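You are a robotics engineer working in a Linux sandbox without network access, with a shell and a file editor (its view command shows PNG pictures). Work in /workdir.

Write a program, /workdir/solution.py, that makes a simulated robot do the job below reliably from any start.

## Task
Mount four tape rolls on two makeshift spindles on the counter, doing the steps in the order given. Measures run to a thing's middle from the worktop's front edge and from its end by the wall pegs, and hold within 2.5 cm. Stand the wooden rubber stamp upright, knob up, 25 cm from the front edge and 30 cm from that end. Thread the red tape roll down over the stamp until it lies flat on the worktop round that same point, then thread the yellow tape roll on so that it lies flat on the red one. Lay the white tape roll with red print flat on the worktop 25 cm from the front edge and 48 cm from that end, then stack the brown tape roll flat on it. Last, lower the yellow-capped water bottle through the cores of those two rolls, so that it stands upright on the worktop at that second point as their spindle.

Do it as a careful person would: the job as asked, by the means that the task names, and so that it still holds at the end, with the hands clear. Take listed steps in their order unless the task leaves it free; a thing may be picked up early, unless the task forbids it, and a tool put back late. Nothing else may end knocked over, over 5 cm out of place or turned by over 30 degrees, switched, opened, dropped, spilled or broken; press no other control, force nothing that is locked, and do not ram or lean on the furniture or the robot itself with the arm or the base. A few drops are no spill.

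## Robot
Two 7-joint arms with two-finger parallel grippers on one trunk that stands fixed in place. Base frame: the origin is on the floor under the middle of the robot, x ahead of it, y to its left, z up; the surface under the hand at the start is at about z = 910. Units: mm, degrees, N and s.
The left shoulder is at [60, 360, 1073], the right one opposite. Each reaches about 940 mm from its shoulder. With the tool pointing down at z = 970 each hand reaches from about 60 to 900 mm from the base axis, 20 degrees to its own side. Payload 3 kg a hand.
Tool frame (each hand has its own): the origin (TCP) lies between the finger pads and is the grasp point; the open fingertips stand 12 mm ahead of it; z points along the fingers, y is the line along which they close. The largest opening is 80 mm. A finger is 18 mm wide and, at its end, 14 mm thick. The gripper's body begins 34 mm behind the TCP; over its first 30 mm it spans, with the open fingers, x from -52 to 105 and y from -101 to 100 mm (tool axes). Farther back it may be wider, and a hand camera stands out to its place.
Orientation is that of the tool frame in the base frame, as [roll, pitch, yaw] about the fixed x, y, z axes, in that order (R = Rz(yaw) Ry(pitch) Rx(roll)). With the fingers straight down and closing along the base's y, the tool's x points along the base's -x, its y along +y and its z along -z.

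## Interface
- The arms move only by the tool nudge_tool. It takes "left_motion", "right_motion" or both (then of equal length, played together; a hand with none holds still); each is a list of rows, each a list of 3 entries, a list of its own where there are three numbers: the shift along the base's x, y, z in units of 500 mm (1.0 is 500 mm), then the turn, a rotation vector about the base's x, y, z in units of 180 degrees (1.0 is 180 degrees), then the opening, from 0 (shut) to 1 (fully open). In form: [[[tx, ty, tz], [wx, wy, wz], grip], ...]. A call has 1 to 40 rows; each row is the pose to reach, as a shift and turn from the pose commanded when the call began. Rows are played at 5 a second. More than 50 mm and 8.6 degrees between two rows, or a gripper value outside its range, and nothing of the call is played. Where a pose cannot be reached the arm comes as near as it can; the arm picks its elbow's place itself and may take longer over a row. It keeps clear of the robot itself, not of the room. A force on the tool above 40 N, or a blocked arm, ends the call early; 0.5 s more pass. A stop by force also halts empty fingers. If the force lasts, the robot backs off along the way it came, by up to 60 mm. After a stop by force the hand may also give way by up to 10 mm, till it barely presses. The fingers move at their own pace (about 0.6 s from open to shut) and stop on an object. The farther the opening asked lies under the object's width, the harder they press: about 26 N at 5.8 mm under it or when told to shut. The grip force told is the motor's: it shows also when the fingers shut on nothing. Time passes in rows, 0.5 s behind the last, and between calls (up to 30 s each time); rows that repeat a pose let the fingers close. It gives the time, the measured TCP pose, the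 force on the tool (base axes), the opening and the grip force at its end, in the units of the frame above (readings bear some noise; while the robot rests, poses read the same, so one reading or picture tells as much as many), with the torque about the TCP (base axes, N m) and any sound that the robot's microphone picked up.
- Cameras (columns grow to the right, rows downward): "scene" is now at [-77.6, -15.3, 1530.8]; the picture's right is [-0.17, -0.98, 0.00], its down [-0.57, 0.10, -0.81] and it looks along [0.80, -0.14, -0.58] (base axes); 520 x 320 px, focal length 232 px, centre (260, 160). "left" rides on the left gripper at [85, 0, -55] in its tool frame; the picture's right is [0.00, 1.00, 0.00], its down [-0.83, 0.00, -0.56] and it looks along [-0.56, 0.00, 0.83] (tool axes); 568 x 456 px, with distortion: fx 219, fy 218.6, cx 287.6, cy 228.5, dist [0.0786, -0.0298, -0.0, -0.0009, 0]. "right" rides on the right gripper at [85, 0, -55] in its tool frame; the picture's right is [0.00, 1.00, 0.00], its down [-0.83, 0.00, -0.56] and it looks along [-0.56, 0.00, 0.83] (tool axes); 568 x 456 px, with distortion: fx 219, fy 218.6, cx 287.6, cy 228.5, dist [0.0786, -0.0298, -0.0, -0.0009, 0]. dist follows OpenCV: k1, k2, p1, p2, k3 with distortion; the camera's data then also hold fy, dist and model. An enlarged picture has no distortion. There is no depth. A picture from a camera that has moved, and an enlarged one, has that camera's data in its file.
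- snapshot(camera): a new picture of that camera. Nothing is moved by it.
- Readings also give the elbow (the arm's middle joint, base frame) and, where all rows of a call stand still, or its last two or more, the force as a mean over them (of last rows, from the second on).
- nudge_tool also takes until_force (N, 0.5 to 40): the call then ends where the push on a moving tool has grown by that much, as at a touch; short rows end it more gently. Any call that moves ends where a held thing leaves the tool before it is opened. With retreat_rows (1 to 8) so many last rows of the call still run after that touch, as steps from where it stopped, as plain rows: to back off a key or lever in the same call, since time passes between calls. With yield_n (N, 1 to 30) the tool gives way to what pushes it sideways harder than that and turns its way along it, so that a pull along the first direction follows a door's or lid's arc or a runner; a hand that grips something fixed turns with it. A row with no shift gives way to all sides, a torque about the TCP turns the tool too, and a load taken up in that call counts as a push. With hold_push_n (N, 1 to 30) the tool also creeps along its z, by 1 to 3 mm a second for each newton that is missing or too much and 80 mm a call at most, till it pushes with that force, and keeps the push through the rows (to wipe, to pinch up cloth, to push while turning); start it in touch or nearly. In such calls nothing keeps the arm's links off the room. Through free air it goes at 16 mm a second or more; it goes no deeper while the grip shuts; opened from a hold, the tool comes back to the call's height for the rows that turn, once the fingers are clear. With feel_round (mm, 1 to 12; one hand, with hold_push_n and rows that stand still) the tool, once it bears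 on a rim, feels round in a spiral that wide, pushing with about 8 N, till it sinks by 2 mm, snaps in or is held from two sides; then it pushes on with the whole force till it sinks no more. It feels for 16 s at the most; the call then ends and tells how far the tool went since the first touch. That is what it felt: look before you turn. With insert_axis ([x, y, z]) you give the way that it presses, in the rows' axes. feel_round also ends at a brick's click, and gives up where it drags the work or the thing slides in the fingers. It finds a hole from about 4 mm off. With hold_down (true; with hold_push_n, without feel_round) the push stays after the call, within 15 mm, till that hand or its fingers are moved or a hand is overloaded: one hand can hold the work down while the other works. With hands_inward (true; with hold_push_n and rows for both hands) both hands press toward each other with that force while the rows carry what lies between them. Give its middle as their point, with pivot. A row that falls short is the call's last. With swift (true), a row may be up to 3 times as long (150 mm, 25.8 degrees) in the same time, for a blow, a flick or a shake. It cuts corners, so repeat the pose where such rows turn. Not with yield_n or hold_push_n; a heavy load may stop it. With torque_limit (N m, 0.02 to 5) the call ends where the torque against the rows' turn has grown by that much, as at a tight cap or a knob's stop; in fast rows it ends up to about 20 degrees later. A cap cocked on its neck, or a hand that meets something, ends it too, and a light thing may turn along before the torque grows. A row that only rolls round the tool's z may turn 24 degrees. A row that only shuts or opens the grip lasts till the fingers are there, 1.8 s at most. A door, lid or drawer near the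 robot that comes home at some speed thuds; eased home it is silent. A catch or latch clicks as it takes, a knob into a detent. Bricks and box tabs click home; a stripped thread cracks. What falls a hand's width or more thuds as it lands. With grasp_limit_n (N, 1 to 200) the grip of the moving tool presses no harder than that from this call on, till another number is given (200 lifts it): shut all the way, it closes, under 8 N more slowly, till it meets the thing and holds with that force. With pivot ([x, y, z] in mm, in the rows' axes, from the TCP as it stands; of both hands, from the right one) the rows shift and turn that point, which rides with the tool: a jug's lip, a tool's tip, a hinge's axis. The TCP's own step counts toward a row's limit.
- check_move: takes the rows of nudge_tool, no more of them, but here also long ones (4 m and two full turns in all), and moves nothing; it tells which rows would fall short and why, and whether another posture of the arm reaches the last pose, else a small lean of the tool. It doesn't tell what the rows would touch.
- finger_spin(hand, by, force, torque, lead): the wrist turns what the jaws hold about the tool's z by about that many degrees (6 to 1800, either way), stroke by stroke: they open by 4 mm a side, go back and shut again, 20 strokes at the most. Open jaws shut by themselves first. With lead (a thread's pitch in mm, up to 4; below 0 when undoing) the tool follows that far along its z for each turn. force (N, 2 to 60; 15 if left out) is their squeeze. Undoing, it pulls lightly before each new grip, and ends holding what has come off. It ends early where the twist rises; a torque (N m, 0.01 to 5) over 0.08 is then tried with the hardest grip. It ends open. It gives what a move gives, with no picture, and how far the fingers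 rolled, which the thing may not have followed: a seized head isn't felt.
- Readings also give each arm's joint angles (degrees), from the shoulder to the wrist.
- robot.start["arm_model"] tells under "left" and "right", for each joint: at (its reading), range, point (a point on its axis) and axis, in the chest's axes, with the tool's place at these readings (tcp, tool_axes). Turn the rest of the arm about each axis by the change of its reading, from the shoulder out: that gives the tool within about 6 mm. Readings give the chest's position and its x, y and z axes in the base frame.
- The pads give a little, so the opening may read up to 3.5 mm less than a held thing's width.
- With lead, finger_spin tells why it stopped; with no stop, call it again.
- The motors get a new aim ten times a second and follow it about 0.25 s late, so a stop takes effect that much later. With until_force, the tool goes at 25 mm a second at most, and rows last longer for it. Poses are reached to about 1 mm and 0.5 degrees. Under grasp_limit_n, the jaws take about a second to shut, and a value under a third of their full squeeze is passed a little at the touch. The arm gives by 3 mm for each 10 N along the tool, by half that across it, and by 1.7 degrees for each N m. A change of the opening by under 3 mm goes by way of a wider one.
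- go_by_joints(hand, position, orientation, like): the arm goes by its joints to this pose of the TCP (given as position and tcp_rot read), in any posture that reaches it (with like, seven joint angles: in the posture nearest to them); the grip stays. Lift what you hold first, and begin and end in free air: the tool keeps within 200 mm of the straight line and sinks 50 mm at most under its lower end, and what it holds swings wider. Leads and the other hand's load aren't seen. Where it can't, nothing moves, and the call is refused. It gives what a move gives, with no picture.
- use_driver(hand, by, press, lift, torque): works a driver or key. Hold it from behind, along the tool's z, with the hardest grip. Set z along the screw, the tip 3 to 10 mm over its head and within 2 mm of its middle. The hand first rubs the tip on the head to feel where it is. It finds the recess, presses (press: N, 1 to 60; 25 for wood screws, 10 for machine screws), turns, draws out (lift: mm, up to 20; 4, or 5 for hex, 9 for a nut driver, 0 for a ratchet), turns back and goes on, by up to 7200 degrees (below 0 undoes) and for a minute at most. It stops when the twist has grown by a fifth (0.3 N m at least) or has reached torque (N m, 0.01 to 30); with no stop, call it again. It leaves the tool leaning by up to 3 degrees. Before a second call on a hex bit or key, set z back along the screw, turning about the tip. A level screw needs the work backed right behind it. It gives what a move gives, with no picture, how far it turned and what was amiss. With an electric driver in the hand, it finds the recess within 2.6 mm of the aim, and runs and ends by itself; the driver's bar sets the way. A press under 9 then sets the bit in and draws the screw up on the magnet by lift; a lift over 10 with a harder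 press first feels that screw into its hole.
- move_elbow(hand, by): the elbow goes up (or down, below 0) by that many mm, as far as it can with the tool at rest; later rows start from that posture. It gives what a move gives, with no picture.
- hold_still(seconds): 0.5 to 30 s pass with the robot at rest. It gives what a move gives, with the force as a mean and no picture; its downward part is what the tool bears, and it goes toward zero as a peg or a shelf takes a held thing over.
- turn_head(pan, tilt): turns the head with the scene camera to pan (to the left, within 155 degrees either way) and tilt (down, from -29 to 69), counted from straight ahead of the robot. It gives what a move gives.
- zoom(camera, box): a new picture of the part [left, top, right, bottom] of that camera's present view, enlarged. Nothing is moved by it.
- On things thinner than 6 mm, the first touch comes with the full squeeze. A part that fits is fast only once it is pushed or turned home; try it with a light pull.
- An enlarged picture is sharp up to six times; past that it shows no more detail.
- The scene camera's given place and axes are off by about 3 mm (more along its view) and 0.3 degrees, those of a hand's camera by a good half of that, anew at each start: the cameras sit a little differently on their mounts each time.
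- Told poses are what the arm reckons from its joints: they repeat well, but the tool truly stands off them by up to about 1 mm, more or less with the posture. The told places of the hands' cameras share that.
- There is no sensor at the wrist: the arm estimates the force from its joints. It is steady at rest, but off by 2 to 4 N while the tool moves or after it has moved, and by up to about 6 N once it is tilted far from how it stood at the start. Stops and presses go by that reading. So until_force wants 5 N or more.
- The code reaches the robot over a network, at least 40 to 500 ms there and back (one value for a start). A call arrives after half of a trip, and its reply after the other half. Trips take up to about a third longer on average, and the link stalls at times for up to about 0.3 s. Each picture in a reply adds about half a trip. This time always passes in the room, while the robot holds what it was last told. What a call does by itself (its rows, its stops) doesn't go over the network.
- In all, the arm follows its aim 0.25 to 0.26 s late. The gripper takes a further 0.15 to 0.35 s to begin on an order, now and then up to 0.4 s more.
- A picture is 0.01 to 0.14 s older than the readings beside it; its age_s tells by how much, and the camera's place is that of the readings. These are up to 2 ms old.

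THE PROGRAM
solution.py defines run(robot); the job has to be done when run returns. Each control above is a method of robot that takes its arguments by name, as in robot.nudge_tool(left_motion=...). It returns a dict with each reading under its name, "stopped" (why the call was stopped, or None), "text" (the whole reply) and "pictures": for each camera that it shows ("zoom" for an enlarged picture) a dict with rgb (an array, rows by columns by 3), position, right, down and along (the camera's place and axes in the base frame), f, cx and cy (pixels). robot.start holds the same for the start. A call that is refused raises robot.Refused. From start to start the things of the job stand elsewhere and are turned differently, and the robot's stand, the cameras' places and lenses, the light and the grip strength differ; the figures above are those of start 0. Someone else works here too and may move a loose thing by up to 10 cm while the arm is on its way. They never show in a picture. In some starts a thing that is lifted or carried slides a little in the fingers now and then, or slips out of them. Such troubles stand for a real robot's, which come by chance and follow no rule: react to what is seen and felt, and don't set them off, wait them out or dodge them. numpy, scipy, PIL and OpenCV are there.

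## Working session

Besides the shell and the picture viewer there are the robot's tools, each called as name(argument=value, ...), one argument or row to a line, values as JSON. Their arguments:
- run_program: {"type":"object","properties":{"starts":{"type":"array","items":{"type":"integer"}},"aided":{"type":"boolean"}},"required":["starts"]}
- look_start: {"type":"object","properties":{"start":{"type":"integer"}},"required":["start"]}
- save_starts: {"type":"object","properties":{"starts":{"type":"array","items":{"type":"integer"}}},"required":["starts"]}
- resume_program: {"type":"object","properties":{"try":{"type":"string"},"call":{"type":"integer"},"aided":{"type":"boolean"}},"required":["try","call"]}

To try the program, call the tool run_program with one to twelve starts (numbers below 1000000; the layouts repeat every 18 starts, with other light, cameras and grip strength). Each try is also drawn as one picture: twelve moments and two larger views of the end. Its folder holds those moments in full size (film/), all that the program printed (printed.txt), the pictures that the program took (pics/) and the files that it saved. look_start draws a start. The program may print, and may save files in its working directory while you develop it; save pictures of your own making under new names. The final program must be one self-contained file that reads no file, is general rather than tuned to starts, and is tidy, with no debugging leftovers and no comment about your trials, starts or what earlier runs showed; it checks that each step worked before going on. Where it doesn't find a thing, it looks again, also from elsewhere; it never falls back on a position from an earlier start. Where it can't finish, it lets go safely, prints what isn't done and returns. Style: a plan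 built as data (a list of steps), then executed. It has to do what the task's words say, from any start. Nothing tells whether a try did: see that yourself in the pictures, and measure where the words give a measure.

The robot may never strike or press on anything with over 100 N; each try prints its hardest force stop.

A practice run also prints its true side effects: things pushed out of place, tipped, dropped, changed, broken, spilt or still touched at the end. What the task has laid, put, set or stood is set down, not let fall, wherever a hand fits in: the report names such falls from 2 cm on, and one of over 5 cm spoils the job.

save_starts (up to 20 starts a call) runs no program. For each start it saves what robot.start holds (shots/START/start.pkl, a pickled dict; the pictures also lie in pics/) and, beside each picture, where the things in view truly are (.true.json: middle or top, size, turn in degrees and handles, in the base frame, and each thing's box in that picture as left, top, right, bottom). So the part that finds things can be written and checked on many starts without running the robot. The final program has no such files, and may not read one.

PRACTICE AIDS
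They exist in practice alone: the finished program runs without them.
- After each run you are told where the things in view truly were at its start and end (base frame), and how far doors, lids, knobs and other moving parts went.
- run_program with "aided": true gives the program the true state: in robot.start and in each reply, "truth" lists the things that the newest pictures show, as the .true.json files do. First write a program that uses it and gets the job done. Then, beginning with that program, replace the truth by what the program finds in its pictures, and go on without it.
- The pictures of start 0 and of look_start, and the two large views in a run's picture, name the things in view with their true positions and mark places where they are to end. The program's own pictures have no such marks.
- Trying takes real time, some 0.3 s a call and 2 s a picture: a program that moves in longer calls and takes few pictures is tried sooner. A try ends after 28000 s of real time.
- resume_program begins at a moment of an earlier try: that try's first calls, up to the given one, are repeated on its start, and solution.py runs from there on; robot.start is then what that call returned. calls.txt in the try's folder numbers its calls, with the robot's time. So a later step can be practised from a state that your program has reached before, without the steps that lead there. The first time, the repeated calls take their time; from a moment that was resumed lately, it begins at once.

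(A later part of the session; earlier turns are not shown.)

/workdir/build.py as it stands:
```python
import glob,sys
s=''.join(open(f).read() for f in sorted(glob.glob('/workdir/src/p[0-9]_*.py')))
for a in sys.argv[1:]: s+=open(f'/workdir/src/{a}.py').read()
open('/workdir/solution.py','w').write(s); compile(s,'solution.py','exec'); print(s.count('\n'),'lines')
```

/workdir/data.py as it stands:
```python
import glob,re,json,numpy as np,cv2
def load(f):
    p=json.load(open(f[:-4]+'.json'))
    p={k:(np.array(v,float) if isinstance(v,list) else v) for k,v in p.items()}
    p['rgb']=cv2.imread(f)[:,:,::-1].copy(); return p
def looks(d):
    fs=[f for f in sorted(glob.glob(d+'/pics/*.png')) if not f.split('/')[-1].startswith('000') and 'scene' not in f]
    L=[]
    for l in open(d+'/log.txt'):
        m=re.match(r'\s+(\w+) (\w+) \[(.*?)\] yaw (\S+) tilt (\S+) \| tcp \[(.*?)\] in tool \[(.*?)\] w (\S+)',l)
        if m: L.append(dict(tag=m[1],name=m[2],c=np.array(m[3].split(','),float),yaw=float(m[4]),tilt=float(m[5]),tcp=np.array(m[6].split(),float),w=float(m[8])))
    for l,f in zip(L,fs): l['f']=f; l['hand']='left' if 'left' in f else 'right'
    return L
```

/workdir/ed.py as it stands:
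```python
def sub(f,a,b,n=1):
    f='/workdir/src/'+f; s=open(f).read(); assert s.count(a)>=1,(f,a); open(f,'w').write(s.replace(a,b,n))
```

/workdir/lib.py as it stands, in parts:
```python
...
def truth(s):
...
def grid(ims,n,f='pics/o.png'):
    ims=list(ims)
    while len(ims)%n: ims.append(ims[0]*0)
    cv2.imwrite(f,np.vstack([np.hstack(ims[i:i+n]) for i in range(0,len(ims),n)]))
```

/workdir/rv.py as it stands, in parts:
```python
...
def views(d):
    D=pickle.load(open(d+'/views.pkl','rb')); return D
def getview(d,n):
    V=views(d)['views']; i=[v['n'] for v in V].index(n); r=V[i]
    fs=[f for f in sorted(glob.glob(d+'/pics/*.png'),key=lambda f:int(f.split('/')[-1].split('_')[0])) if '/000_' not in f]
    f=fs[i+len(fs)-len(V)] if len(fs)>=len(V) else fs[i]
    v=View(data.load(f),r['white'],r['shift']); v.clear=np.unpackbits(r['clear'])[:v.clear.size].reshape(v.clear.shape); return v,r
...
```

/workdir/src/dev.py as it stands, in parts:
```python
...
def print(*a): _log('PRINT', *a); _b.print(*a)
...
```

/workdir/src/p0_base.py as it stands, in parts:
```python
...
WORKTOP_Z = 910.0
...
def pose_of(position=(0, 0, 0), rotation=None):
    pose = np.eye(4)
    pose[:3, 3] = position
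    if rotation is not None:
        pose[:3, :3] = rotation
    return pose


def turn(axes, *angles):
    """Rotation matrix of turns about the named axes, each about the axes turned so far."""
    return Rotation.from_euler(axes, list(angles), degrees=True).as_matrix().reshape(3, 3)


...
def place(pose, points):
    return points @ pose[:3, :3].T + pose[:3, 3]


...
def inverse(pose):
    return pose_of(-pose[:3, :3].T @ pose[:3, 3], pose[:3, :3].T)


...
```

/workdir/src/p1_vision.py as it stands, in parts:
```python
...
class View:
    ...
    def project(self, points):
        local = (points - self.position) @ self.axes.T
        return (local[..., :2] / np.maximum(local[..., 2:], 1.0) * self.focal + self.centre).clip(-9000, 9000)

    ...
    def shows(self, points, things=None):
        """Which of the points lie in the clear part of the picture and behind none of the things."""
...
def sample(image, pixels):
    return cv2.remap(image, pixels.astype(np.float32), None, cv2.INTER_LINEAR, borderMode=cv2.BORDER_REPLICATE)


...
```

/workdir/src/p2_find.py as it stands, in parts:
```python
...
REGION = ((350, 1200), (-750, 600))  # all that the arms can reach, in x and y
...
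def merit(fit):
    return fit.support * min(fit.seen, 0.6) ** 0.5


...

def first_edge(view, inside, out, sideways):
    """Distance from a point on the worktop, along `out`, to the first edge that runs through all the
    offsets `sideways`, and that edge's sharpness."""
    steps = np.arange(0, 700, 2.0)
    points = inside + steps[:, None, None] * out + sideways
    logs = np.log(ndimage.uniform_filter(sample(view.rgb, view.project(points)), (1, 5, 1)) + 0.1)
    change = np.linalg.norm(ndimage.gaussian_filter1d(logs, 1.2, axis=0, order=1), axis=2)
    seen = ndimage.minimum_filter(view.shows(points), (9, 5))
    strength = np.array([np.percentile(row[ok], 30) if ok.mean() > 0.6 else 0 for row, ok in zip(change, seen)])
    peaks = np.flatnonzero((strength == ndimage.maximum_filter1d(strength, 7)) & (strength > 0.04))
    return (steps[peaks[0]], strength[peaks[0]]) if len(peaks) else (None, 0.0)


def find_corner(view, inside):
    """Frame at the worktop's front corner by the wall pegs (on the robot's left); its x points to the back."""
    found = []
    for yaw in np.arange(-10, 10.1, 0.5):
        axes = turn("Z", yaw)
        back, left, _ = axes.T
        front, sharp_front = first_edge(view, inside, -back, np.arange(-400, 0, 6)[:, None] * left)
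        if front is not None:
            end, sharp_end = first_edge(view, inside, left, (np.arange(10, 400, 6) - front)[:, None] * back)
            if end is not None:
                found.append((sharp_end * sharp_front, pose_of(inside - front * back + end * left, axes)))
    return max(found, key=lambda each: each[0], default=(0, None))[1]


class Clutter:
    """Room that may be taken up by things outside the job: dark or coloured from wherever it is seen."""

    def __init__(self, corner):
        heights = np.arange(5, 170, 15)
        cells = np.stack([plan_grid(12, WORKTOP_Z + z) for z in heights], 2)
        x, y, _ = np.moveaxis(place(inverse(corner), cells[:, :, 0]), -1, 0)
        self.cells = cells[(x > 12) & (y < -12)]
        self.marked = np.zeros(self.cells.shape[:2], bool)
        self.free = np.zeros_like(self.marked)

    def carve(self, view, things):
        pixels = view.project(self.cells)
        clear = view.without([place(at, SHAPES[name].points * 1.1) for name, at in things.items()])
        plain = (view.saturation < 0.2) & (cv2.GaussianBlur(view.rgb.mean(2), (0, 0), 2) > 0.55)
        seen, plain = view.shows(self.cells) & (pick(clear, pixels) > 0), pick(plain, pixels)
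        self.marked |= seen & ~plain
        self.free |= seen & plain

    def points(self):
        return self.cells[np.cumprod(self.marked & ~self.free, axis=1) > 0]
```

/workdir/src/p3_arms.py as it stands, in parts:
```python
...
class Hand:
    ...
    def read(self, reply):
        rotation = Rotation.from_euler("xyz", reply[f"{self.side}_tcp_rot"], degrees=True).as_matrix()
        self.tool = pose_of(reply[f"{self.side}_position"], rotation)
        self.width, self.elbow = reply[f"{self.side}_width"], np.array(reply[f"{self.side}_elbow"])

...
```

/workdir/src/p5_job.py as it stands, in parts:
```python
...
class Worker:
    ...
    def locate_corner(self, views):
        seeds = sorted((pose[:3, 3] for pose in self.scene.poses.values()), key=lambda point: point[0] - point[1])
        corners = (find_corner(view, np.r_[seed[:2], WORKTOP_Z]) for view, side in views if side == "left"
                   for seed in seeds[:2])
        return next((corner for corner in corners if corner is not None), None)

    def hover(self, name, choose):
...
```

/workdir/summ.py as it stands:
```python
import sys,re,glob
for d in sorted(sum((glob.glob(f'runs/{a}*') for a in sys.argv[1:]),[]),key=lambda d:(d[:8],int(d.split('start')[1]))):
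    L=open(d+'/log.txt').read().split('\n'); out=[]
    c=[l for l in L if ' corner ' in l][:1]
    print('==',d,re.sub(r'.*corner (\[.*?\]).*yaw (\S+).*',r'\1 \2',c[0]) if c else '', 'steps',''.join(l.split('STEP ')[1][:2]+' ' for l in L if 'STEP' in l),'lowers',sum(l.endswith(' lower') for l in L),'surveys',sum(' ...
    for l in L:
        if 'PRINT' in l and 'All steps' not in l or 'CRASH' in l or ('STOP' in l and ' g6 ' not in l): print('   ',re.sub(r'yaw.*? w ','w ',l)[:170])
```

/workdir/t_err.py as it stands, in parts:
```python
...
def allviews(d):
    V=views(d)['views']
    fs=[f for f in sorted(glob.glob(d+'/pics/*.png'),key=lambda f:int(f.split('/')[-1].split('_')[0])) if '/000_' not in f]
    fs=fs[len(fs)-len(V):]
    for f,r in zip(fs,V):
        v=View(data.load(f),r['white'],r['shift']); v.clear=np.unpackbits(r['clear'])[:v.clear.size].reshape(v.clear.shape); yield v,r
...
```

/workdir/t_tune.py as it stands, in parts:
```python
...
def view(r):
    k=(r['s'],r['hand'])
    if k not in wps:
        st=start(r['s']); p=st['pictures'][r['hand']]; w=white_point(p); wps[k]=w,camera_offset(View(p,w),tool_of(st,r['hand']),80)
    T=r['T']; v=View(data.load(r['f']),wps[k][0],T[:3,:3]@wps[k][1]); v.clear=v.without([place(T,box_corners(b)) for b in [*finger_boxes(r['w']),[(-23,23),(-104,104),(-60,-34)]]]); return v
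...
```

```bash
cd /workdir && ls runs | tail -8 && python3 summ.py 013; grep -h "held bottle" runs/013_start*/log.txt | cut -c17-200 | awk 'NR%3==2'; awk '/STEP stamp/{f=1} /STEP red/{exit} f' runs/013_start11/log.txt | grep -v "(saw)\|saw [ywbr]\|look" | cut -c1-180 | head -50
```

```text
012_start5
012_start6
013_start10
013_start11
013_start12
013_start7
013_start8
013_start9
== runs/013_start7 [478.  350.1 910. ] 0.0 steps st re ye wh br bo  lowers 6 surveys 3 missed ['68white']
== runs/013_start8 [526.9 297.4 910. ] 0.5 steps st re ye wh br bo  lowers 6 surveys 2 missed ['41brown', '60brown']
== runs/013_start9 [477.9 347.8 910. ] 0.0 steps st re ye wh br bo  lowers 6 surveys 2 missed []
== runs/013_start10 [478.5 348.2 910. ] 0.0 steps st re ye wh br bo  lowers 6 surveys 2 missed []
== runs/013_start11 [469.8 347.8 910. ] 0.0 steps st st re ye wh br bo  lowers 6 surveys 3 missed ['33stamp', '33stamp', '33stamp', '33stamp', '33stamp']
     19   37.7    mv r 5 [719.7  47.3 991.8] w 29.1 gf 0.1 F [1.0, 1.0, -0.2] g STOP stopped in row 5 (right hand): the held thing left the tool; the commanded pose is now th
     20   38.8 PRINT Trouble: the stamp slipped from the fingers.
== runs/013_start12 [474.1 347.8 910. ] 0.0 steps st re ye wh br bo  lowers 6 surveys 2 missed []
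 held bottle tcp in thing [  0.3   0.  202.6] [ 728.9 -130.8 1023.5] t0.2 sup 0.81 ERR [-0.2 -1.1 -0.5] truetilt 0
 held bottle tcp in thing [  0.7   0.3 202.3] [ 717.8 -131.2 1023. ] t0.3 sup 0.81 ERR [-0.6 -0.2  0. ] truetilt 0
 held bottle tcp in thing [  0.2  -0.2 202.8] [ 724.5 -131.5 1023.8] t0.1 sup 0.81 ERR [-0.4 -0.7 -1.2] truetilt 0
 held bottle tcp in thing [ -1.5  -0.  202.6] [ 727.5 -129.5 1023.6] t0.2 sup 0.81 ERR [ 1.3  0.2 -1.4] truetilt 0
 held bottle tcp in thing [  0.4   0.1 203.1] [ 779.4 -180.6 1023.8] t0.3 sup 0.77 ERR [ 0.5 -0.1 -1.2] truetilt 0
 held bottle tcp in thing [  3.2   3.5 203.2] [ 726.  -134.  1024.7] t0.3 sup 0.79 ERR [-0.6  0.5  0.7] truetilt 0
 11   16.8 STEP stamp
 11   16.8   grip stamp right (0, 0, 50) 10 cost 26.3 cpu 0.6
 11   16.8   grip stamp right (0, 0, 50) 10 cost 26.3 cpu 0.5
 12   27.1    mv r 18 [ 759.1  -41.1 1029.4] yaw 39 lean 10 q7 -12/-14 rch 49 w 60.0 gf 0.1 F [0.5, 0.2, 0.6] g  
 13   27.1       saw stamp [766.4 -35.4 910. ] t0.0 sup 0.95 seen 1.00 err 0.8 ERR [-0.6  0.6 -0. ] truetilt 0
 13   27.1  pick_up stamp
 14   28.6    mv r 2 [ 759.1  -41.5 1014.4] yaw 39 lean 10 q7 -12/-15 rch 53 w 60.0 gf 0.1 F [-0.2, 2.3, 0.4] g  
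 15   31.7    mv r 7 [767.  -35.7 959.8] yaw 39 lean 10 q7 -12/-15 rch 53 w 60.0 gf 0.1 F [1.6, 0.9, -0.3] g8  
 16   33.4    mv r 3 [767.  -35.7 959.8] yaw 39 lean 10 q7 -12/-15 rch 53 w 28.1 gf 14.2 F [1.7, 0.9, -0.4] g  
 17   35.0    mv r 4 [766.9 -35.8 991.3] yaw 39 lean 10 q7 -12/-15 rch 49 w 28.1 gf 14.2 F [-0.2, 2.1, -1.4] g  
 18   35.0       held stamp tcp in thing [-0.6  0.3 49.8] [766.3 -35.5 941.5] t0.0 sup 0.82 ERR [-0.7  0.5  0.5] truetilt 0
 19   37.7    mv r 5 [719.7  47.3 991.8] yaw 48 lean 10 q7 -13/-16 rch 52 w 29.1 gf 0.1 F [1.0, 1.0, -0.2] g STOP stopped in row 5 (right hand): the held thing left the tool; the c
 20   38.8    mv r 2 [719.8  48.  992.9] yaw 48 lean 10 q7 -13/-17 rch 50 w 26.2 gf 0.0 F [0.0, 1.4, 0.1] g  
 20   38.8 PRINT Trouble: the stamp slipped from the fingers.
 20   38.8  free_hands
 21   40.7    mv r 6 [ 713.1   41.  1051.9] yaw 48 lean 10 q7 -14/-17 rch 47 w 34.2 gf 0.1 F [0.4, 0.2, -0.7] g  
 21   40.7 SURVEY
 22   45.3    mv r 19 [ 500.  -420.1 1199.6] yaw 35 lean 0 q7 -42/-43 rch 225 w 34.2 gf 0.0 F [0.6, 2.4, 0.5] g  
 23   47.4    mv r 3 [ 499.8 -420.  1199.6] yaw 35 lean 0 q7 -42/-43 rch 225 w 79.8 gf 0.0 F [0.5, 1.9, 0.2] g  
 24   50.6    mv l 12 [ 610.2  189.3 1189.8] yaw -0 lean 20 q7 17/19 rch 57 w 80.0 gf 0.0 F [-0.7, -0.8, -0.7] g  
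 26   54.1    mv l 12 [ 499.8  370.2 1200. ] yaw -35 lean 0 q7 -35/-36 rch 227 w 80.0 gf 0.0 F [1.0, 1.4, -0.5] g  
 28   57.2    mv r 10 [ 540.  -169.8 1229.6] yaw -0 lean 5 q7 20/21 rch 167 w 79.8 gf 0.0 F [-0.2, 0.5, 0.3] g  
 30   60.3    mv r 9 [ 639.6 -380.2 1190.6] yaw 0 lean 5 q7 -2/-2 rch 104 w 79.8 gf 0.1 F [0.3, 0.9, 0.2] g  
 32   63.1    mv r 9 [ 499.9 -420.  1199.9] yaw 35 lean 0 q7 -43/-42 rch 226 w 79.8 gf 0.1 F [0.1, 2.0, -0.5] g  
 33   63.1       MISSED stamp 0.0
 33   63.1       MISSED stamp 0.0
 33   63.1       MISSED stamp 0.0
 33   63.1       MISSED stamp 0.0
 33   63.1       MISSED stamp 0.0
 33   63.1       saw stamp [697.5  17.4 909.9] t0.0 sup 0.96 seen 1.00 err 2.5 ERR [ 1.5  3.4 -0.1] truetilt 0
 33   63.1       find stamp True cpu 0.8
 33   63.1   corner [469.8 347.8 910. ] t0.0 yaw 0.0 clutter 6553 cpu 2.0
 33   63.1 STEP stamp
 33   63.1   grip stamp left (0, 0, 50) 10 cost 24.4 cpu 0.7
 33   63.1   grip stamp left (0, 0, 50) 10 cost 24.4 cpu 0.7
 34   70.4    mv l 16 [ 688.3   25.8 1028.5] yaw -41 lean 10 q7 -12/-14 rch 104 w 60.0 gf 0.0 F [-0.3, 1.2, 1.5] g  
 35   70.4       saw stamp [694.2  13.7 909.9] t0.0 sup 0.78 seen 1.00 err 0.9 ERR [-1.8 -0.3 -0.1] truetilt 0
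 35   70.4  pick_up stamp
 36   72.0    mv l 2 [ 686.5   19.5 1014.5] yaw -42 lean 10 q7 -12/-14 rch 109 w 60.0 gf 0.0 F [-0.2, 0.4, 1.7] g  
 37   75.1    mv l 7 [694.5  14.3 960.2] yaw -41 lean 10 q7 -11/-13 rch 108 w 60.0 gf 0.0 F [-0.8, 0.6, 1.6] g8  
 38   77.0    mv l 3 [694.5  14.3 960.3] yaw -41 lean 10 q7 -11/-13 rch 108 w 28.8 gf 17.3 F [-0.9, 0.4, 1.3] g  
 39   78.5    mv l 4 [694.4  14.5 992.2] yaw -41 lean 10 q7 -11/-13 rch 103 w 28.8 gf 17.2 F [-0.6, -0.8, -1.3] g  
 40   78.5       held stamp tcp in thing [ 0.   0.7 50.4] [694.   13.9 941.8] t0.1 sup 0.60 ERR [-1.9 -1.1 -0.2] truetilt 0
 41   80.3    mv l 3 [720.2  48.1 992.2] yaw -40 lean 10 q7 -13/-15 rch 95 w 28.8 gf 17.4 F [0.0, -1.3, 0.6] g  
 42   80.3       held stamp tcp in thing [ 0.   0.7 50.4] [719.7  47.4 941.8] t0.3 sup 0.60 ERR [-2.1 -0.6 -0.2] truetilt 0
 43   80.3  lower
 44   82.5    mv l 2 [720.2  48.3 992.6] yaw -39 lean 10 q7 -13/-15 rch 97 w 28.8 gf 17.2 F [0.2, -1.0, 1.3] g  
 45   84.3    mv l 4 [720.3  48.  969.9] yaw -39 lean 10 q7 -13/-15 rch 98 w 28.8 gf 16.5 F [-0.4, -0.3, 1.9] g7  
 46   86.0    mv l 5 [719.9  49.  959.7] yaw -40 lean 11 q7 -13/-15 rch 103 w 28.5 gf 15.7 F [0.3, -0.5, 2.1] g6  
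 46   86.0  let_go
```

```bash
cd /workdir && cat > t_cor.py <<'E'
from rv import *
ims=[]
for d in ['runs/013_start11','runs/012_start4','runs/012_start3']:
    D=views(d); r=D['views'][0]; v,r=getview(d,r['n']); s=int(d.split('start')[1]); c=truth(s)['corner']
    im=cv2.resize(np.clip(v.rgb*140,0,255).astype(np.uint8)[:,:,::-1],None,fx=1.2,fy=1.2)
    for C,col in((pose_of([*c,910]),(0,255,0)),(D['corner'],(0,0,255))):
        P=np.vstack([np.c_[np.zeros(30),-np.arange(30)*25,np.zeros(30)],np.c_[np.arange(20)*25,np.zeros(20),np.zeros(20)]])
        for u in (v.project(place(C,P))+.5)*1.2-.5: cv2.circle(im,(int(round(u[0])),int(round(u[1]))),1,col,-1)
    print(d,v.position,D['corner'][:2,3],c,r['shift'])
    ims.append(im)
grid(ims,3)
E
python3 t_cor.py
```

```text
runs/013_start11 [ 546.1   189.72 1271.74] [469.8  347.76] [480. 350.] [-1.8  -0.58  0.44]
runs/012_start4 [ 545.16  189.61 1270.46] [473.65 356.51] [480. 350.] [-2.44 -0.39 -0.44]
runs/012_start3 [ 547.07  189.31 1272.88] [483.17 302.88] [480. 300.] [-1.73 -1.79  0.78]
```

View /workdir/pics/o.png

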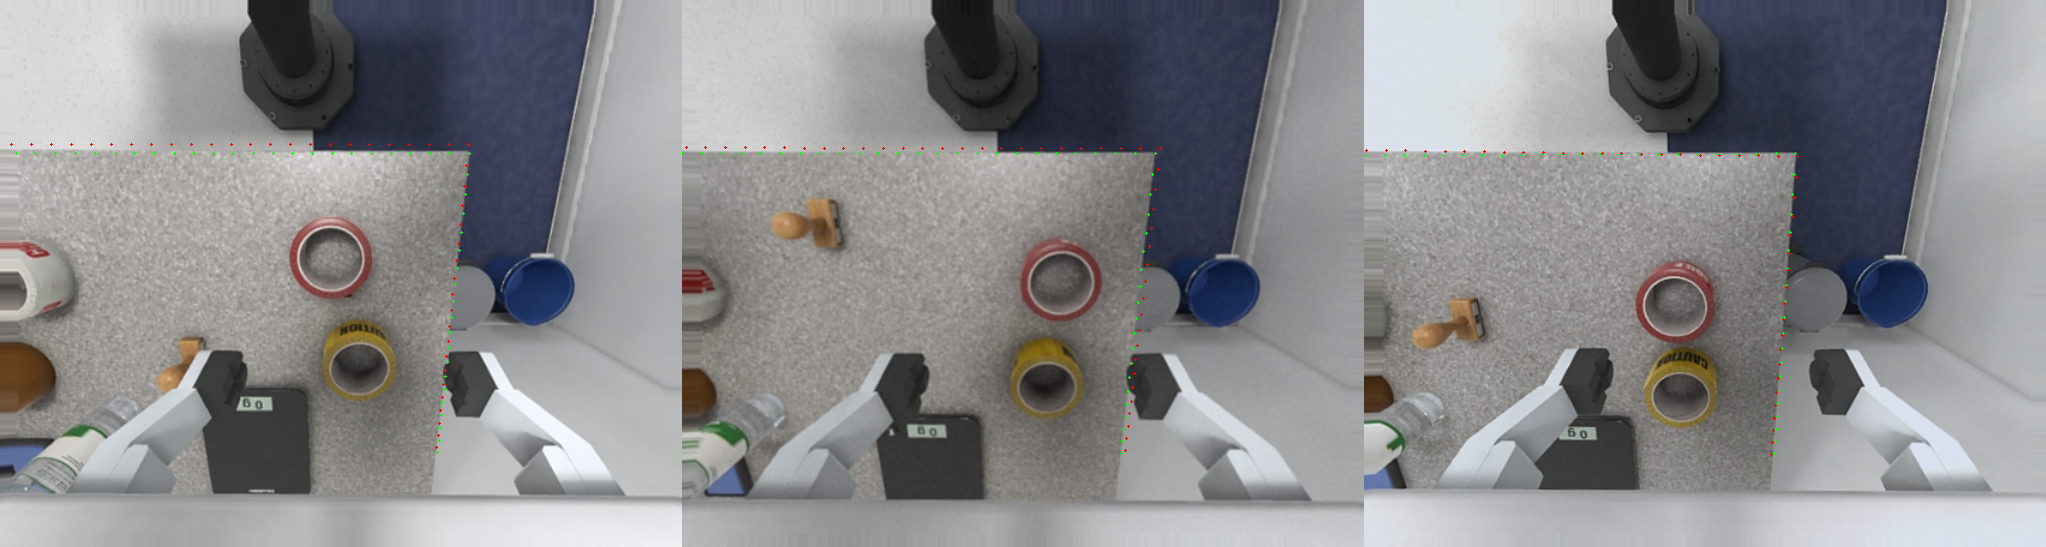

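```bash
cd /workdir && cat > t_cor2.py <<'E'
from t_err import *
from itertools import islice
for d in sorted(glob.glob('runs/01[23]*')):
    s=int(d.split('start')[1]); T=truth(s); c=T['corner']
    seeds=sorted((p[:3,3] for n,p in T.items() if n!='corner'),key=lambda p:p[0]-p[1])
    o=[]
    for v,r in islice(allviews(d),2):
        for sd in seeds[:2]:
            C=find_corner(v,sd); o.append('None' if C is None else '%s %.1f'%((C[:2,3]-c).round(0),np.degrees(C[1,0])))
    print(d,o)
d='runs/013_start11'; v,r=next(allviews(d)); inside=np.array([609,174,910.]); steps=np.arange(100,160,2.)
points = inside + steps[:, None, None] * np.array([-1,0,0]) + np.arange(-400,0,6)[:,None]*np.array([0,1,0])
logs = np.log(ndimage.uniform_filter(sample(v.rgb, v.project(points)), (1, 5, 1)) + 0.1)
change = np.linalg.norm(ndimage.gaussian_filter1d(logs, 1.2, axis=0, order=1), axis=2)
print(np.c_[609-steps,np.percentile(change,30,axis=1)*100,np.median(change,1)*100,np.median(logs[...,1],1)].T)
E
python3 t_cor2.py
```

```text
runs/012_start1 ['[-1. -1.] 0.0', '[-2. -2.] 0.0', '[-9. -3.] 0.0', '[-10.  -2.] 0.0']
runs/012_start2 ['[-2.  0.] 0.0', '[1. 2.] -0.5', '[-5.  9.] -0.5', '[-9.  6.] 0.5']
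runs/012_start3 ['[2. 3.] -1.0', '[-3. -2.] 0.0', '[-9. -2.] 0.0', '[-9. -2.] 0.0']
runs/012_start4 ['None', 'None', '[-4.  9.] -0.5', '[-5.  9.] -0.5']
runs/012_start5 ['None', 'None', '[-5. -2.] 0.0', '[-9. -3.] 0.5']
runs/012_start6 ['[-6. -3.] 1.0', '[-6. -2.] 1.0', '[-8. -0.] 0.5', '[-6.  0.] 0.5']
runs/013_start10 ['[0. 1.] -0.5', '[-6. -4.] 0.5', '[-9.  5.] 0.0', '[-10.   4.] 0.5']
runs/013_start11 ['None', 'None', '[-9. -2.] 0.0', '[-10.  -3.] 0.0']
runs/013_start12 ['None', 'None', '[-3.  9.] -0.5', '[-6.  7.] 0.0']
runs/013_start7 ['[-3.  0.] 0.0', '[-2.  0.] 0.0', '[-3.  9.] -0.5', '[-6. -2.] 0.0']
runs/013_start8 ['[-1. -1.] 0.0', '[-1. -1.] 0.0', '[-13.  -2.] 0.5', '[-9. -1.] 0.0']
runs/013_start9 ['[-2. -2.] 0.0', '[-2. -1.] 0.0', '[-5.  7.] -0.5', '[-5.  7.] -0.5']
[[509.   507.   505.   503.   501.   499.   497.   495.   493.   491.   489.   487.   485.   483.   481.   479.   477.   475.   473.   471.   469.   467.   465.   463.   461.   459.   457.   455.
  453.   451.  ]
 [  0.22   0.69   1.09   0.74   0.58   0.47   0.55   0.51   0.63   0.41   0.49   0.57   0.7    1.19   1.18   2.31   2.6    1.63   1.32   1.33   0.26   0.26   0.22   0.34   0.34   0.21   0.21   0.31
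    0.22   0.09]
 [  0.44   1.18   1.62   1.16   0.96   0.86   0.82   0.87   1.     0.93   1.     0.89   0.96   1.83   2.56   3.8    4.64   2.96   2.18   1.63   0.84   0.57   0.91   0.91   0.93   0.98   1.08   1.
    0.78   0.33]
 [  0.31   0.31   0.3    0.32   0.31   0.3    0.3    0.31   0.3    0.31   0.31   0.31   0.31   0.31   0.31   0.32   0.3    0.32   0.31   0.3    0.28   0.27   0.26   0.26   0.26   0.25   0.24   0.23
    0.23   0.23]]
```

```bash
cd /workdir && python3 - <<'E'
from ed import sub
s=open('src/p2_find.py').read()
a=s.index('def first_edge'); b=s.index('class Clutter')
s=s[:a]+'''def first_edge(view, inside, out, sideways):
    """Distance from a point on the worktop, along `out`, to the first edge in colour or speckle that
    runs through all the offsets `sideways`, and that edge's sharpness."""
    steps = np.arange(0, 600, 2.0)
    points = inside + steps[:, None, None] * out + sideways
    logs = np.log(sample(view.rgb, view.project(points)) + 0.1)
    speckle = ndimage.uniform_filter1d(np.abs(np.gradient(logs.mean(2), axis=1)), 15, axis=1)
    looks = np.dstack([ndimage.uniform_filter1d(logs, 15, axis=1), 0.15 * np.log(speckle + 0.003)])
    change = np.linalg.norm(ndimage.gaussian_filter1d(looks, 1.2, axis=0, order=1), axis=2)
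    seen = ndimage.minimum_filter(view.shows(points), (9, 15))
    strength = np.array([np.percentile(row[ok], 30) if ok.mean() > 0.5 else 0 for row, ok in zip(change, seen)])
    peaks = np.flatnonzero((strength == ndimage.maximum_filter1d(strength, 9)) & (strength > 0.032))
    return (steps[peaks[0]], strength[peaks[0]]) if len(peaks) else (None, 0.0)


def find_corners(view, inside):
    """Frames at the worktop's front corner by the wall pegs (on the robot's left), with x pointing to
    the back, each after its merit. The edge is truest from overhead, where no face below it shows."""
    for yaw in np.arange(-10, 10.1, 0.5):
        axes = turn("Z", yaw)
        back, left, _ = axes.T
        front, sharp_front = first_edge(view, inside, -back, np.arange(-330, 60, 3)[:, None] * left)
        if front is not None:
            end, sharp_end = first_edge(view, inside, left, (np.arange(10, 400, 3) - front)[:, None] * back)
            if end is not None:
                corner = pose_of(inside - front * back + end * left, axes)
                x, y, _ = place(inverse(corner), view.position)
                yield sharp_end * sharp_front * (1 if x > 0 > y else 0.05), corner


'''+s[b:]
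open('src/p2_find.py','w').write(s)
sub('p5_job.py','''        corners = (find_corner(view, np.r_[seed[:2], WORKTOP_Z]) for view, side in views if side == "left"
                   for seed in seeds[:2])
        return next((corner for corner in corners if corner is not None), None)
''','''        corners = [corner for view, side in views if side == "left" for seed in seeds[:2]
                   for corner in find_corners(view, np.r_[seed[:2], WORKTOP_Z])]
        return max(corners, key=lambda each: each[0], default=(0, None))[1]
''')
E
cat > t_cor2.py <<'E'
from t_err import *
from itertools import islice
for d in sorted(glob.glob('runs/01[123]*')):
    s=int(d.split('start')[1]); T=truth(s); c=T['corner']; t=time.process_time()
    seeds=sorted((p[:3,3] for n,p in T.items() if n!='corner'),key=lambda p:p[0]-p[1])
    o=[]
    for v,r in islice(allviews(d),2):
        for sd in seeds[:2]:
            m,C=max(find_corners(v,sd),key=lambda e:e[0],default=(0,None)); o.append('None' if C is None else '%.1f %s %.1f'%(m*1e3,(place(C,np.array([250,-390,0]))[:2]-c-[250,-390]).round(0),np.degrees(C[1,0])))
    print(d,o,round(time.process_time()-t,1))
E
python3 t_cor2.py
```

```text
runs/011_start0 ['8.4 [-3. -1.] 0.5', '9.1 [-1. -1.] 0.5', '0.7 [-219.   52.] -4.0', '3.9 [-224.   57.] -7.0'] 3.1
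runs/012_start1 ['21.3 [-1. -1.] 0.0', '20.1 [-2. -2.] 0.0', '0.5 [-10.  -3.] -0.5', '0.5 [-10.  -2.] 0.0'] 2.6
runs/012_start2 ['12.6 [-2.  0.] 0.0', '12.9 [-2.  0.] 0.0', '4.9 [-224.   57.] -7.0', '3.7 [-223.   57.] -7.0'] 3.2
runs/012_start3 ['14.2 [-3. -1.] -0.5', '15.0 [-3. -1.] -0.5', '0.7 [-9. -2.] 0.0', '0.7 [-9. -2.] 0.0'] 3.0
runs/012_start4 ['5.3 [-1. -1.] -0.5', '5.2 [-2. -1.] -1.0', '3.3 [-224.   58.] -7.0', '2.3 [-224.   59.] -7.5'] 3.3
runs/012_start5 ['9.1 [ 1. -2.] 0.0', '9.3 [ 1. -2.] 0.0', '0.6 [-5. -2.] 0.0', '0.6 [-5. -2.] 0.0'] 2.6
runs/012_start6 ['12.6 [1. 3.] 1.0', '11.8 [1. 2.] 0.5', '3.7 [-223.   20.] -7.5', '5.4 [-218.   10.] -5.0'] 3.3
runs/013_start10 ['15.7 [-3. -2.] 0.5', '15.7 [-3. -2.] 0.5', '0.7 [-220.   51.] -4.0', '0.5 [-9.  6.] -0.5'] 3.3
runs/013_start11 ['6.3 [-3. -1.] -0.5', '6.2 [-4. -2.] -1.0', '4.6 [-224.   58.] -7.5', '3.4 [-227.   61.] -7.5'] 3.2
runs/013_start12 ['4.9 [-1. -1.] 0.5', '4.9 [-2. -1.] -0.5', '0.5 [-5.  7.] 0.5', '2.4 [-223.   58.] -7.0'] 2.5
runs/013_start7 ['10.4 [-3.  0.] 0.0', '10.5 [-2. -0.] 0.5', '0.6 [-5.  8.] 0.0', '4.3 [-223.   58.] -7.5'] 2.5
runs/013_start8 ['12.7 [1. 0.] 0.5', '12.4 [-1. -1.] 0.0', '0.5 [-9. -1.] 0.0', '0.4 [-271.    0.] -3.5'] 3.0
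runs/013_start9 ['10.2 [-2. -2.] 0.0', '10.6 [-1.  1.] 1.0', '0.6 [-8.  6.] 0.0', '0.6 [-8.  5.] 0.0'] 2.9
```

```bash
cd /workdir && python3 - <<'E'
from ed import sub
sub('p2_find.py','''        if front is not None:
            end,''','''        if front is not None and inside[0] - front > REGION[0][0]:
            end,''')
E
python3 t_cor2.py | cut -c1-150; python3 build.py dev
```

```text
runs/011_start0 ['8.4 [-3. -1.] 0.5', '9.1 [-1. -1.] 0.5', '0.4 [-7.  6.] 0.0', '0.5 [-8.  7.] 0.0'] 3.0
runs/012_start1 ['21.3 [-1. -1.] 0.0', '20.1 [-2. -2.] 0.0', '0.5 [-10.  -3.] -0.5', '0.5 [-10.  -2.] 0.0'] 2.7
runs/012_start2 ['12.6 [-2.  0.] 0.0', '12.9 [-2.  0.] 0.0', '0.3 [-8.  7.] 1.5', '0.3 [-8.  7.] 1.5'] 3.0
runs/012_start3 ['14.2 [-3. -1.] -0.5', '15.0 [-3. -1.] -0.5', '0.7 [-9. -2.] 0.0', '0.7 [-9. -2.] 0.0'] 3.2
runs/012_start4 ['5.3 [-1. -1.] -0.5', '5.2 [-2. -1.] -1.0', '0.5 [-7.  6.] 0.0', '0.5 [-8.  7.] -0.5'] 3.0
runs/012_start5 ['9.1 [ 1. -2.] 0.0', '9.3 [ 1. -2.] 0.0', '0.6 [-5. -2.] 0.0', '0.6 [-5. -2.] 0.0'] 2.4
runs/012_start6 ['12.6 [1. 3.] 1.0', '11.8 [1. 2.] 0.5', '1.4 [-4. 13.] 0.0', '1.3 [-5. 13.] 0.0'] 2.9
runs/013_start10 ['15.7 [-3. -2.] 0.5', '15.7 [-3. -2.] 0.5', '0.5 [-7.  5.] 0.0', '0.5 [-9.  6.] -0.5'] 2.8
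runs/013_start11 ['6.3 [-3. -1.] -0.5', '6.2 [-4. -2.] -1.0', '0.6 [-9.  6.] 0.0', '0.6 [-10.   7.] 0.0'] 3.0
runs/013_start12 ['4.9 [-1. -1.] 0.5', '4.9 [-2. -1.] -0.5', '0.5 [-5.  7.] 0.5', '0.5 [-6.  7.] 0.0'] 2.5
runs/013_start7 ['10.4 [-3.  0.] 0.0', '10.5 [-2. -0.] 0.5', '0.6 [-5.  8.] 0.0', '0.7 [-6.  8.] 0.0'] 2.5
runs/013_start8 ['12.7 [1. 0.] 0.5', '12.4 [-1. -1.] 0.0', '0.5 [-9. -1.] 0.0', '0.4 [-9. -0.] 1.0'] 3.0
runs/013_start9 ['10.2 [-2. -2.] 0.0', '10.6 [-1.  1.] 1.0', '0.6 [-8.  6.] 0.0', '0.6 [-8.  5.] 0.0'] 2.8
1401 lines
```

run_program(
  starts=[13,14,15,16,17,18,19,20],
  aided=true,
)

```text
start 13: the program ran to its end; ended at 201 s after 130 calls; force stops 0; side effects: none; picture: runs/014_start13/film.png
truly, at the start (base frame, mm): rubber stamp middle [551.0, -41.0, 949.0], turned 180.0 degrees; service counter worktop top [838.0, -700.0, 910.0], turned -90.0 degrees; tape roll middle [643.0, 286.0, 935.0], turned -89.0 degrees; tape roll middle [834.0, 305.0, 935.0], turned 106.0 degrees; tape roll middle [634.0, -228.0, 935.0], turned -69.0 degrees; tape roll middle [819.0, -264.0, 935.0], turned 68.0 degrees; water bottle middle [927.0, -120.0, 1016.0], turned 162.0 degrees; lid middle [927.0, -120.0, 1120.0], turned 162.0 degrees
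truly, at the end (base frame, mm): rubber stamp middle [779.0, 229.0, 949.0], turned -111.0 degrees; service counter worktop top [838.0, -700.0, 910.0], turned -90.0 degrees; tape roll middle [778.0, 226.0, 935.0], turned -100.0 degrees; tape roll middle [778.0, 227.0, 985.0], turned 125.0 degrees; tape roll middle [781.0, 46.0, 935.0], turned -3.0 degrees; tape roll middle [819.0, -264.0, 935.0], turned 68.0 degrees; water bottle middle [927.0, -120.0, 1016.0], turned 162.0 degrees; microfibre cloth middle [679.0, -652.0, 913.0], its own corners [[550.0, -511.0, 913.0], [537.0, -771.0, 913.0], [800.0, -787.0, 913.0], [813.0, -527.0, 913.0]], 100% lying open
truly, parts that move: top left service counter drawer slides from 0 (shut) to 475 (open) mm: 0 at the start, 0 to 0 on the way, 0 at the end; kitchen scale tare button slides from 0 (shut) to 2 (open) mm: -0 at the start, -0 to -0 on the way, -0 at the end; second left service counter drawer slides from 0 (shut) to 475 (open) mm: 0 at the start, 0 to 0 on the way, 0 at the end
Trouble: no hand can get at the brown.
Trouble: no hand can get at the brown.
Trouble: no hand can get at the brown.
Trouble: no hand can get at the brown.
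Not done: stack the brown roll on the white one; lower the bottle through both cores.

start 14: the program ran to its end; ended at 207 s after 135 calls; force stops 0; side effects: none; picture: runs/014_start14/film.png
truly, at the start (base frame, mm): rubber stamp middle [706.0, -122.0, 949.0], turned -180.0 degrees; service counter worktop top [788.0, -750.0, 910.0], turned -90.0 degrees; tape roll middle [610.0, 181.0, 935.0], turned -78.0 degrees; tape roll middle [780.0, 200.0, 935.0], turned 180.0 degrees; tape roll middle [582.0, -284.0, 935.0], turned 144.0 degrees; tape roll middle [733.0, -337.0, 935.0], turned 109.0 degrees; water bottle middle [871.0, -231.0, 1016.0], turned 99.0 degrees; lid middle [871.0, -231.0, 1120.0], turned 99.0 degrees
truly, at the end (base frame, mm): service counter worktop top [788.0, -750.0, 910.0], turned -90.0 degrees; tape roll middle [731.0, 48.0, 935.0], turned -85.0 degrees; tape roll middle [730.0, 48.0, 985.0], turned -176.0 degrees; tape roll middle [728.0, -131.0, 935.0], turned 159.0 degrees; tape roll middle [727.0, -132.0, 985.0], turned 126.0 degrees; water bottle middle [726.0, -132.0, 1016.0], turned 105.0 degrees; lid middle [726.0, -132.0, 1120.0], turned 105.0 degrees; microfibre cloth middle [629.0, -702.0, 913.0], its own corners [[501.0, -561.0, 913.0], [488.0, -820.0, 913.0], [750.0, -837.0, 913.0], [763.0, -577.0, 913.0]], 100% lying open
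truly, parts that move: kitchen scale tare button slides from 0 (shut) to 2 (open) mm: -0 at the start, -0 to -0 on the way, -0 at the end; second socket switch turns from -7 (shut) to 7 (open) degrees: 7 at the start, 7 to 7 on the way, 7 at the end; top left service counter drawer slides from 0 (shut) to 475 (open) mm: 0 at the start, 0 to 0 on the way, 0 at the end; second left service counter drawer slides from 0 (shut) to 475 (open) mm: 0 at the start, 0 to 0 on the way, 0 at the end; socket switch turns from -7 (shut) to 7 (open) degrees: -7 at the start, -7 to -7 on the way, -7 at the end
All steps are done.

start 15: the program ran to its end; ended at 195 s after 132 calls; force stops 0; side effects: none; picture: runs/014_start15/film.png
truly, at the start (base frame, mm): rubber stamp middle [649.0, 90.0, 949.0], turned 180.0 degrees; service counter worktop top [788.0, -700.0, 910.0], turned -90.0 degrees; tape roll middle [662.0, 265.0, 935.0], turned 38.0 degrees; tape roll middle [818.0, 248.0, 935.0], turned 1.0 degrees; tape roll middle [627.0, -213.0, 935.0], turned 180.0 degrees; tape roll middle [789.0, -279.0, 935.0], turned -177.0 degrees; water bottle middle [836.0, -161.0, 1016.0], turned -118.0 degrees; lid middle [836.0, -161.0, 1120.0], turned -118.0 degrees
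truly, at the end (base frame, mm): service counter worktop top [788.0, -700.0, 910.0], turned -90.0 degrees; tape roll middle [726.0, 100.0, 935.0], turned 31.0 degrees; tape roll middle [726.0, 100.0, 985.0], turned 20.0 degrees; tape roll middle [730.0, -77.0, 935.0], turned -176.0 degrees; tape roll middle [728.0, -77.0, 985.0], turned -175.0 degrees; water bottle middle [729.0, -79.0, 1016.0], turned -109.0 degrees; microfibre cloth middle [629.0, -652.0, 913.0], its own corners [[500.0, -511.0, 913.0], [487.0, -771.0, 913.0], [750.0, -787.0, 913.0], [763.0, -527.0, 913.0]], 100% lying open; lid middle [730.0, -79.0, 1120.0], turned -109.0 degrees
truly, parts that move: kitchen scale tare button slides from 0 (shut) to 2 (open) mm: -0 at the start, -0 to -0 on the way, -0 at the end; top left service counter drawer slides from 0 (shut) to 475 (open) mm: 0 at the start, 0 to 0 on the way, 0 at the end; second left service counter drawer slides from 0 (shut) to 475 (open) mm: 0 at the start, 0 to 0 on the way, 0 at the end; socket switch turns from -7 (shut) to 7 (open) degrees: -7 at the start, -7 to -7 on the way, -7 at the end; second socket switch turns from -7 (shut) to 7 (open) degrees: 7 at the start, 7 to 7 on the way, 7 at the end
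All steps are done.

start 16: the program ran to its end; ended at 188 s after 131 calls; force stops 0; side effects: none; picture: runs/014_start16/film.png
truly, at the start (base frame, mm): rubber stamp middle [505.0, -22.0, 949.0], turned 180.0 degrees; service counter worktop top [788.0, -700.0, 910.0], turned -90.0 degrees; tape roll middle [595.0, 323.0, 935.0], turned 38.0 degrees; tape roll middle [744.0, 334.0, 935.0], turned 9.0 degrees; tape roll middle [575.0, -210.0, 935.0], turned -16.0 degrees; tape roll middle [740.0, -269.0, 935.0], turned 115.0 degrees; water bottle middle [858.0, -113.0, 1016.0], turned 36.0 degrees; lid middle [858.0, -113.0, 1120.0], turned 36.0 degrees
truly, at the end (base frame, mm): service counter worktop top [788.0, -700.0, 910.0], turned -90.0 degrees; tape roll middle [728.0, 99.0, 935.0], turned 19.0 degrees; tape roll middle [727.0, 99.0, 985.0], turned -16.0 degrees; tape roll middle [728.0, -79.0, 935.0], turned -12.0 degrees; tape roll middle [728.0, -80.0, 985.0], turned 126.0 degrees; water bottle middle [729.0, -81.0, 1016.0], turned 43.0 degrees; microfibre cloth middle [629.0, -652.0, 913.0], its own corners [[500.0, -511.0, 913.0], [487.0, -771.0, 913.0], [750.0, -787.0, 913.0], [763.0, -527.0, 913.0]], 100% lying open; lid middle [729.0, -81.0, 1120.0], turned 43.0 degrees
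truly, parts that move: kitchen scale tare button slides from 0 (shut) to 2 (open) mm: -0 at the start, -0 to -0 on the way, -0 at the end; top left service counter drawer slides from 0 (shut) to 475 (open) mm: 0 at the start, 0 to 0 on the way, 0 at the end; second left service counter drawer slides from 0 (shut) to 475 (open) mm: 0 at the start, 0 to 0 on the way, 0 at the end; socket switch turns from -7 (shut) to 7 (open) degrees: -7 at the start, -7 to -7 on the way, -7 at the end; second socket switch turns from -7 (shut) to 7 (open) degrees: 7 at the start, 7 to 7 on the way, 7 at the end
All steps are done.

start 17: the program ran to its end; ended at 240 s after 136 calls; force stops 0; side effects: none; picture: runs/014_start17/film.png
truly, at the start (base frame, mm): rubber stamp middle [609.0, -190.0, 949.0], turned -180.0 degrees; service counter worktop top [788.0, -800.0, 910.0], turned -90.0 degrees; tape roll middle [595.0, 190.0, 935.0], turned -24.0 degrees; tape roll middle [756.0, 237.0, 935.0], turned -14.0 degrees; tape roll middle [570.0, -270.0, 935.0], turned 180.0 degrees; tape roll middle [713.0, -323.0, 935.0], turned -128.0 degrees; water bottle middle [870.0, -217.0, 1016.0], turned -84.0 degrees
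truly, at the end (base frame, mm): service counter worktop top [788.0, -800.0, 910.0], turned -90.0 degrees; tape roll middle [731.0, -2.0, 935.0], turned -32.0 degrees; tape roll middle [731.0, -2.0, 985.0], turned -35.0 degrees; tape roll middle [729.0, -180.0, 935.0], turned -168.0 degrees; tape roll middle [728.0, -179.0, 985.0], turned -124.0 degrees; water bottle middle [728.0, -179.0, 1016.0], turned -82.0 degrees; lid middle [728.0, -179.0, 1120.0], turned -82.0 degrees
truly, parts that move: kitchen scale tare button slides from 0 (shut) to 2 (open) mm: -0 at the start, -0 to -0 on the way, -0 at the end; second socket switch turns from -7 (shut) to 7 (open) degrees: 7 at the start, 7 to 7 on the way, 7 at the end; socket switch turns from -7 (shut) to 7 (open) degrees: -7 at the start, -7 to -7 on the way, -7 at the end; top left service counter drawer slides from 0 (shut) to 475 (open) mm: 0 at the start, 0 to 0 on the way, 0 at the end; second left service counter drawer slides from 0 (shut) to 475 (open) mm: 0 at the start, 0 to 0 on the way, 0 at the end
All steps are done.

start 18: the program ran to its end; ended at 232 s after 131 calls; force stops 0; side effects: none; picture: runs/014_start18/film.png
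truly, at the start (base frame, mm): rubber stamp middle [742.0, 121.0, 949.0], turned -180.0 degrees; service counter worktop top [788.0, -750.0, 910.0], turned -90.0 degrees; tape roll middle [601.0, 244.0, 935.0], turned -55.0 degrees; tape roll middle [770.0, 249.0, 935.0], turned -61.0 degrees; tape roll middle [570.0, -218.0, 935.0], turned 180.0 degrees; tape roll middle [770.0, -278.0, 935.0], turned 51.0 degrees; water bottle middle [830.0, -156.0, 1016.0], turned -180.0 degrees; lid middle [830.0, -156.0, 1120.0], turned -180.0 degrees; kitchen scale tare button middle [842.0, 19.0, 929.0], slid to -0.0 (shut 0.0, open 2.0); pen pot middle [978.0, -146.0, 959.0], turned -90.0 degrees; kitchen scale middle [928.0, 74.0, 919.0], turned -90.0 degrees
truly, at the end (base frame, mm): service counter worktop top [788.0, -750.0, 910.0], turned -90.0 degrees; tape roll middle [729.0, 47.0, 935.0], turned -70.0 degrees; tape roll middle [730.0, 47.0, 985.0], turned -74.0 degrees; tape roll middle [728.0, -130.0, 935.0], turned 128.0 degrees; tape roll middle [728.0, -130.0, 985.0], turned 33.0 degrees; water bottle middle [726.0, -130.0, 1016.0], turned -173.0 degrees; lid middle [726.0, -130.0, 1120.0], turned -173.0 degrees; microfibre cloth middle [629.0, -702.0, 913.0], its own corners [[501.0, -561.0, 913.0], [488.0, -820.0, 913.0], [750.0, -837.0, 913.0], [763.0, -577.0, 913.0]], 100% lying open
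truly, parts that move: kitchen scale tare button slides from 0 (shut) to 2 (open) mm: -0 at the start, -0 to -0 on the way, -0 at the end; second socket switch turns from -7 (shut) to 7 (open) degrees: 7 at the start, 7 to 7 on the way, 7 at the end; top left service counter drawer slides from 0 (shut) to 475 (open) mm: 0 at the start, 0 to 0 on the way, 0 at the end; second left service counter drawer slides from 0 (shut) to 475 (open) mm: 0 at the start, 0 to 0 on the way, 0 at the end; socket switch turns from -7 (shut) to 7 (open) degrees: -7 at the start, -7 to -7 on the way, -7 at the end
All steps are done.

start 19: the program ran to its end; ended at 197 s after 134 calls; force stops 0; side effects: none; picture: runs/014_start19/film.png
truly, at the start (base frame, mm): rubber stamp middle [573.0, 77.0, 949.0], turned -180.0 degrees; service counter worktop top [838.0, -800.0, 910.0], turned -90.0 degrees; tape roll middle [704.0, 120.0, 935.0], turned 180.0 degrees; tape roll middle [843.0, 161.0, 935.0], turned -138.0 degrees; tape roll middle [657.0, -350.0, 935.0], turned -116.0 degrees; tape roll middle [851.0, -380.0, 935.0], turned -77.0 degrees; water bottle middle [934.0, -250.0, 1016.0], turned -180.0 degrees
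truly, at the end (base frame, mm): service counter worktop top [838.0, -800.0, 910.0], turned -90.0 degrees; tape roll middle [779.0, -1.0, 935.0], turned 104.0 degrees; tape roll middle [779.0, -1.0, 985.0], turned -158.0 degrees; tape roll middle [780.0, -182.0, 935.0], turned -104.0 degrees; tape roll middle [780.0, -182.0, 985.0], turned -92.0 degrees; water bottle middle [780.0, -181.0, 1016.0], turned -176.0 degrees; lid middle [780.0, -181.0, 1120.0], turned -176.0 degrees
truly, parts that move: top left service counter drawer slides from 0 (shut) to 475 (open) mm: 0 at the start, 0 to 0 on the way, 0 at the end; kitchen scale tare button slides from 0 (shut) to 2 (open) mm: -0 at the start, -0 to -0 on the way, -0 at the end; second left service counter drawer slides from 0 (shut) to 475 (open) mm: 0 at the start, 0 to 0 on the way, 0 at the end; socket switch turns from -7 (shut) to 7 (open) degrees: -7 at the start, -7 to -7 on the way, -7 at the end; second socket switch turns from -7 (shut) to 7 (open) degrees: 7 at the start, 7 to 7 on the way, 7 at the end
All steps are done.

start 20: the program ran to its end; ended at 209 s after 135 calls; force stops 0; side effects: none; picture: runs/014_start20/film.png
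truly, at the start (base frame, mm): rubber stamp middle [619.0, -4.0, 949.0], turned -180.0 degrees; service counter worktop top [788.0, -750.0, 910.0], turned -90.0 degrees; tape roll middle [590.0, 192.0, 935.0], turned 15.0 degrees; tape roll middle [740.0, 206.0, 935.0], turned -108.0 degrees; tape roll middle [625.0, -209.0, 935.0], turned -7.0 degrees; tape roll middle [780.0, -281.0, 935.0], turned 180.0 degrees; water bottle middle [853.0, -158.0, 1016.0], turned 48.0 degrees; lid middle [853.0, -158.0, 1120.0], turned 48.0 degrees
truly, at the end (base frame, mm): service counter worktop top [788.0, -750.0, 910.0], turned -90.0 degrees; tape roll middle [729.0, 50.0, 935.0], turned 16.0 degrees; tape roll middle [728.0, 50.0, 985.0], turned -119.0 degrees; tape roll middle [730.0, -129.0, 935.0], turned -8.0 degrees; tape roll middle [729.0, -128.0, 985.0], turned -164.0 degrees; water bottle middle [728.0, -131.0, 1016.0], turned 52.0 degrees; lid middle [728.0, -131.0, 1120.0], turned 52.0 degrees; microfibre cloth middle [629.0, -702.0, 913.0], its own corners [[501.0, -561.0, 913.0], [488.0, -820.0, 913.0], [750.0, -837.0, 913.0], [763.0, -577.0, 913.0]], 100% lying open
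truly, parts that move: kitchen scale tare button slides from 0 (shut) to 2 (open) mm: -0 at the start, -0 to -0 on the way, -0 at the end; second socket switch turns from -7 (shut) to 7 (open) degrees: 7 at the start, 7 to 7 on the way, 7 at the end; top left service counter drawer slides from 0 (shut) to 475 (open) mm: 0 at the start, 0 to 0 on the way, 0 at the end; second left service counter drawer slides from 0 (shut) to 475 (open) mm: 0 at the start, 0 to 0 on the way, 0 at the end; socket switch turns from -7 (shut) to 7 (open) degrees: -7 at the start, -7 to -7 on the way, -7 at the end
All steps are done.
```

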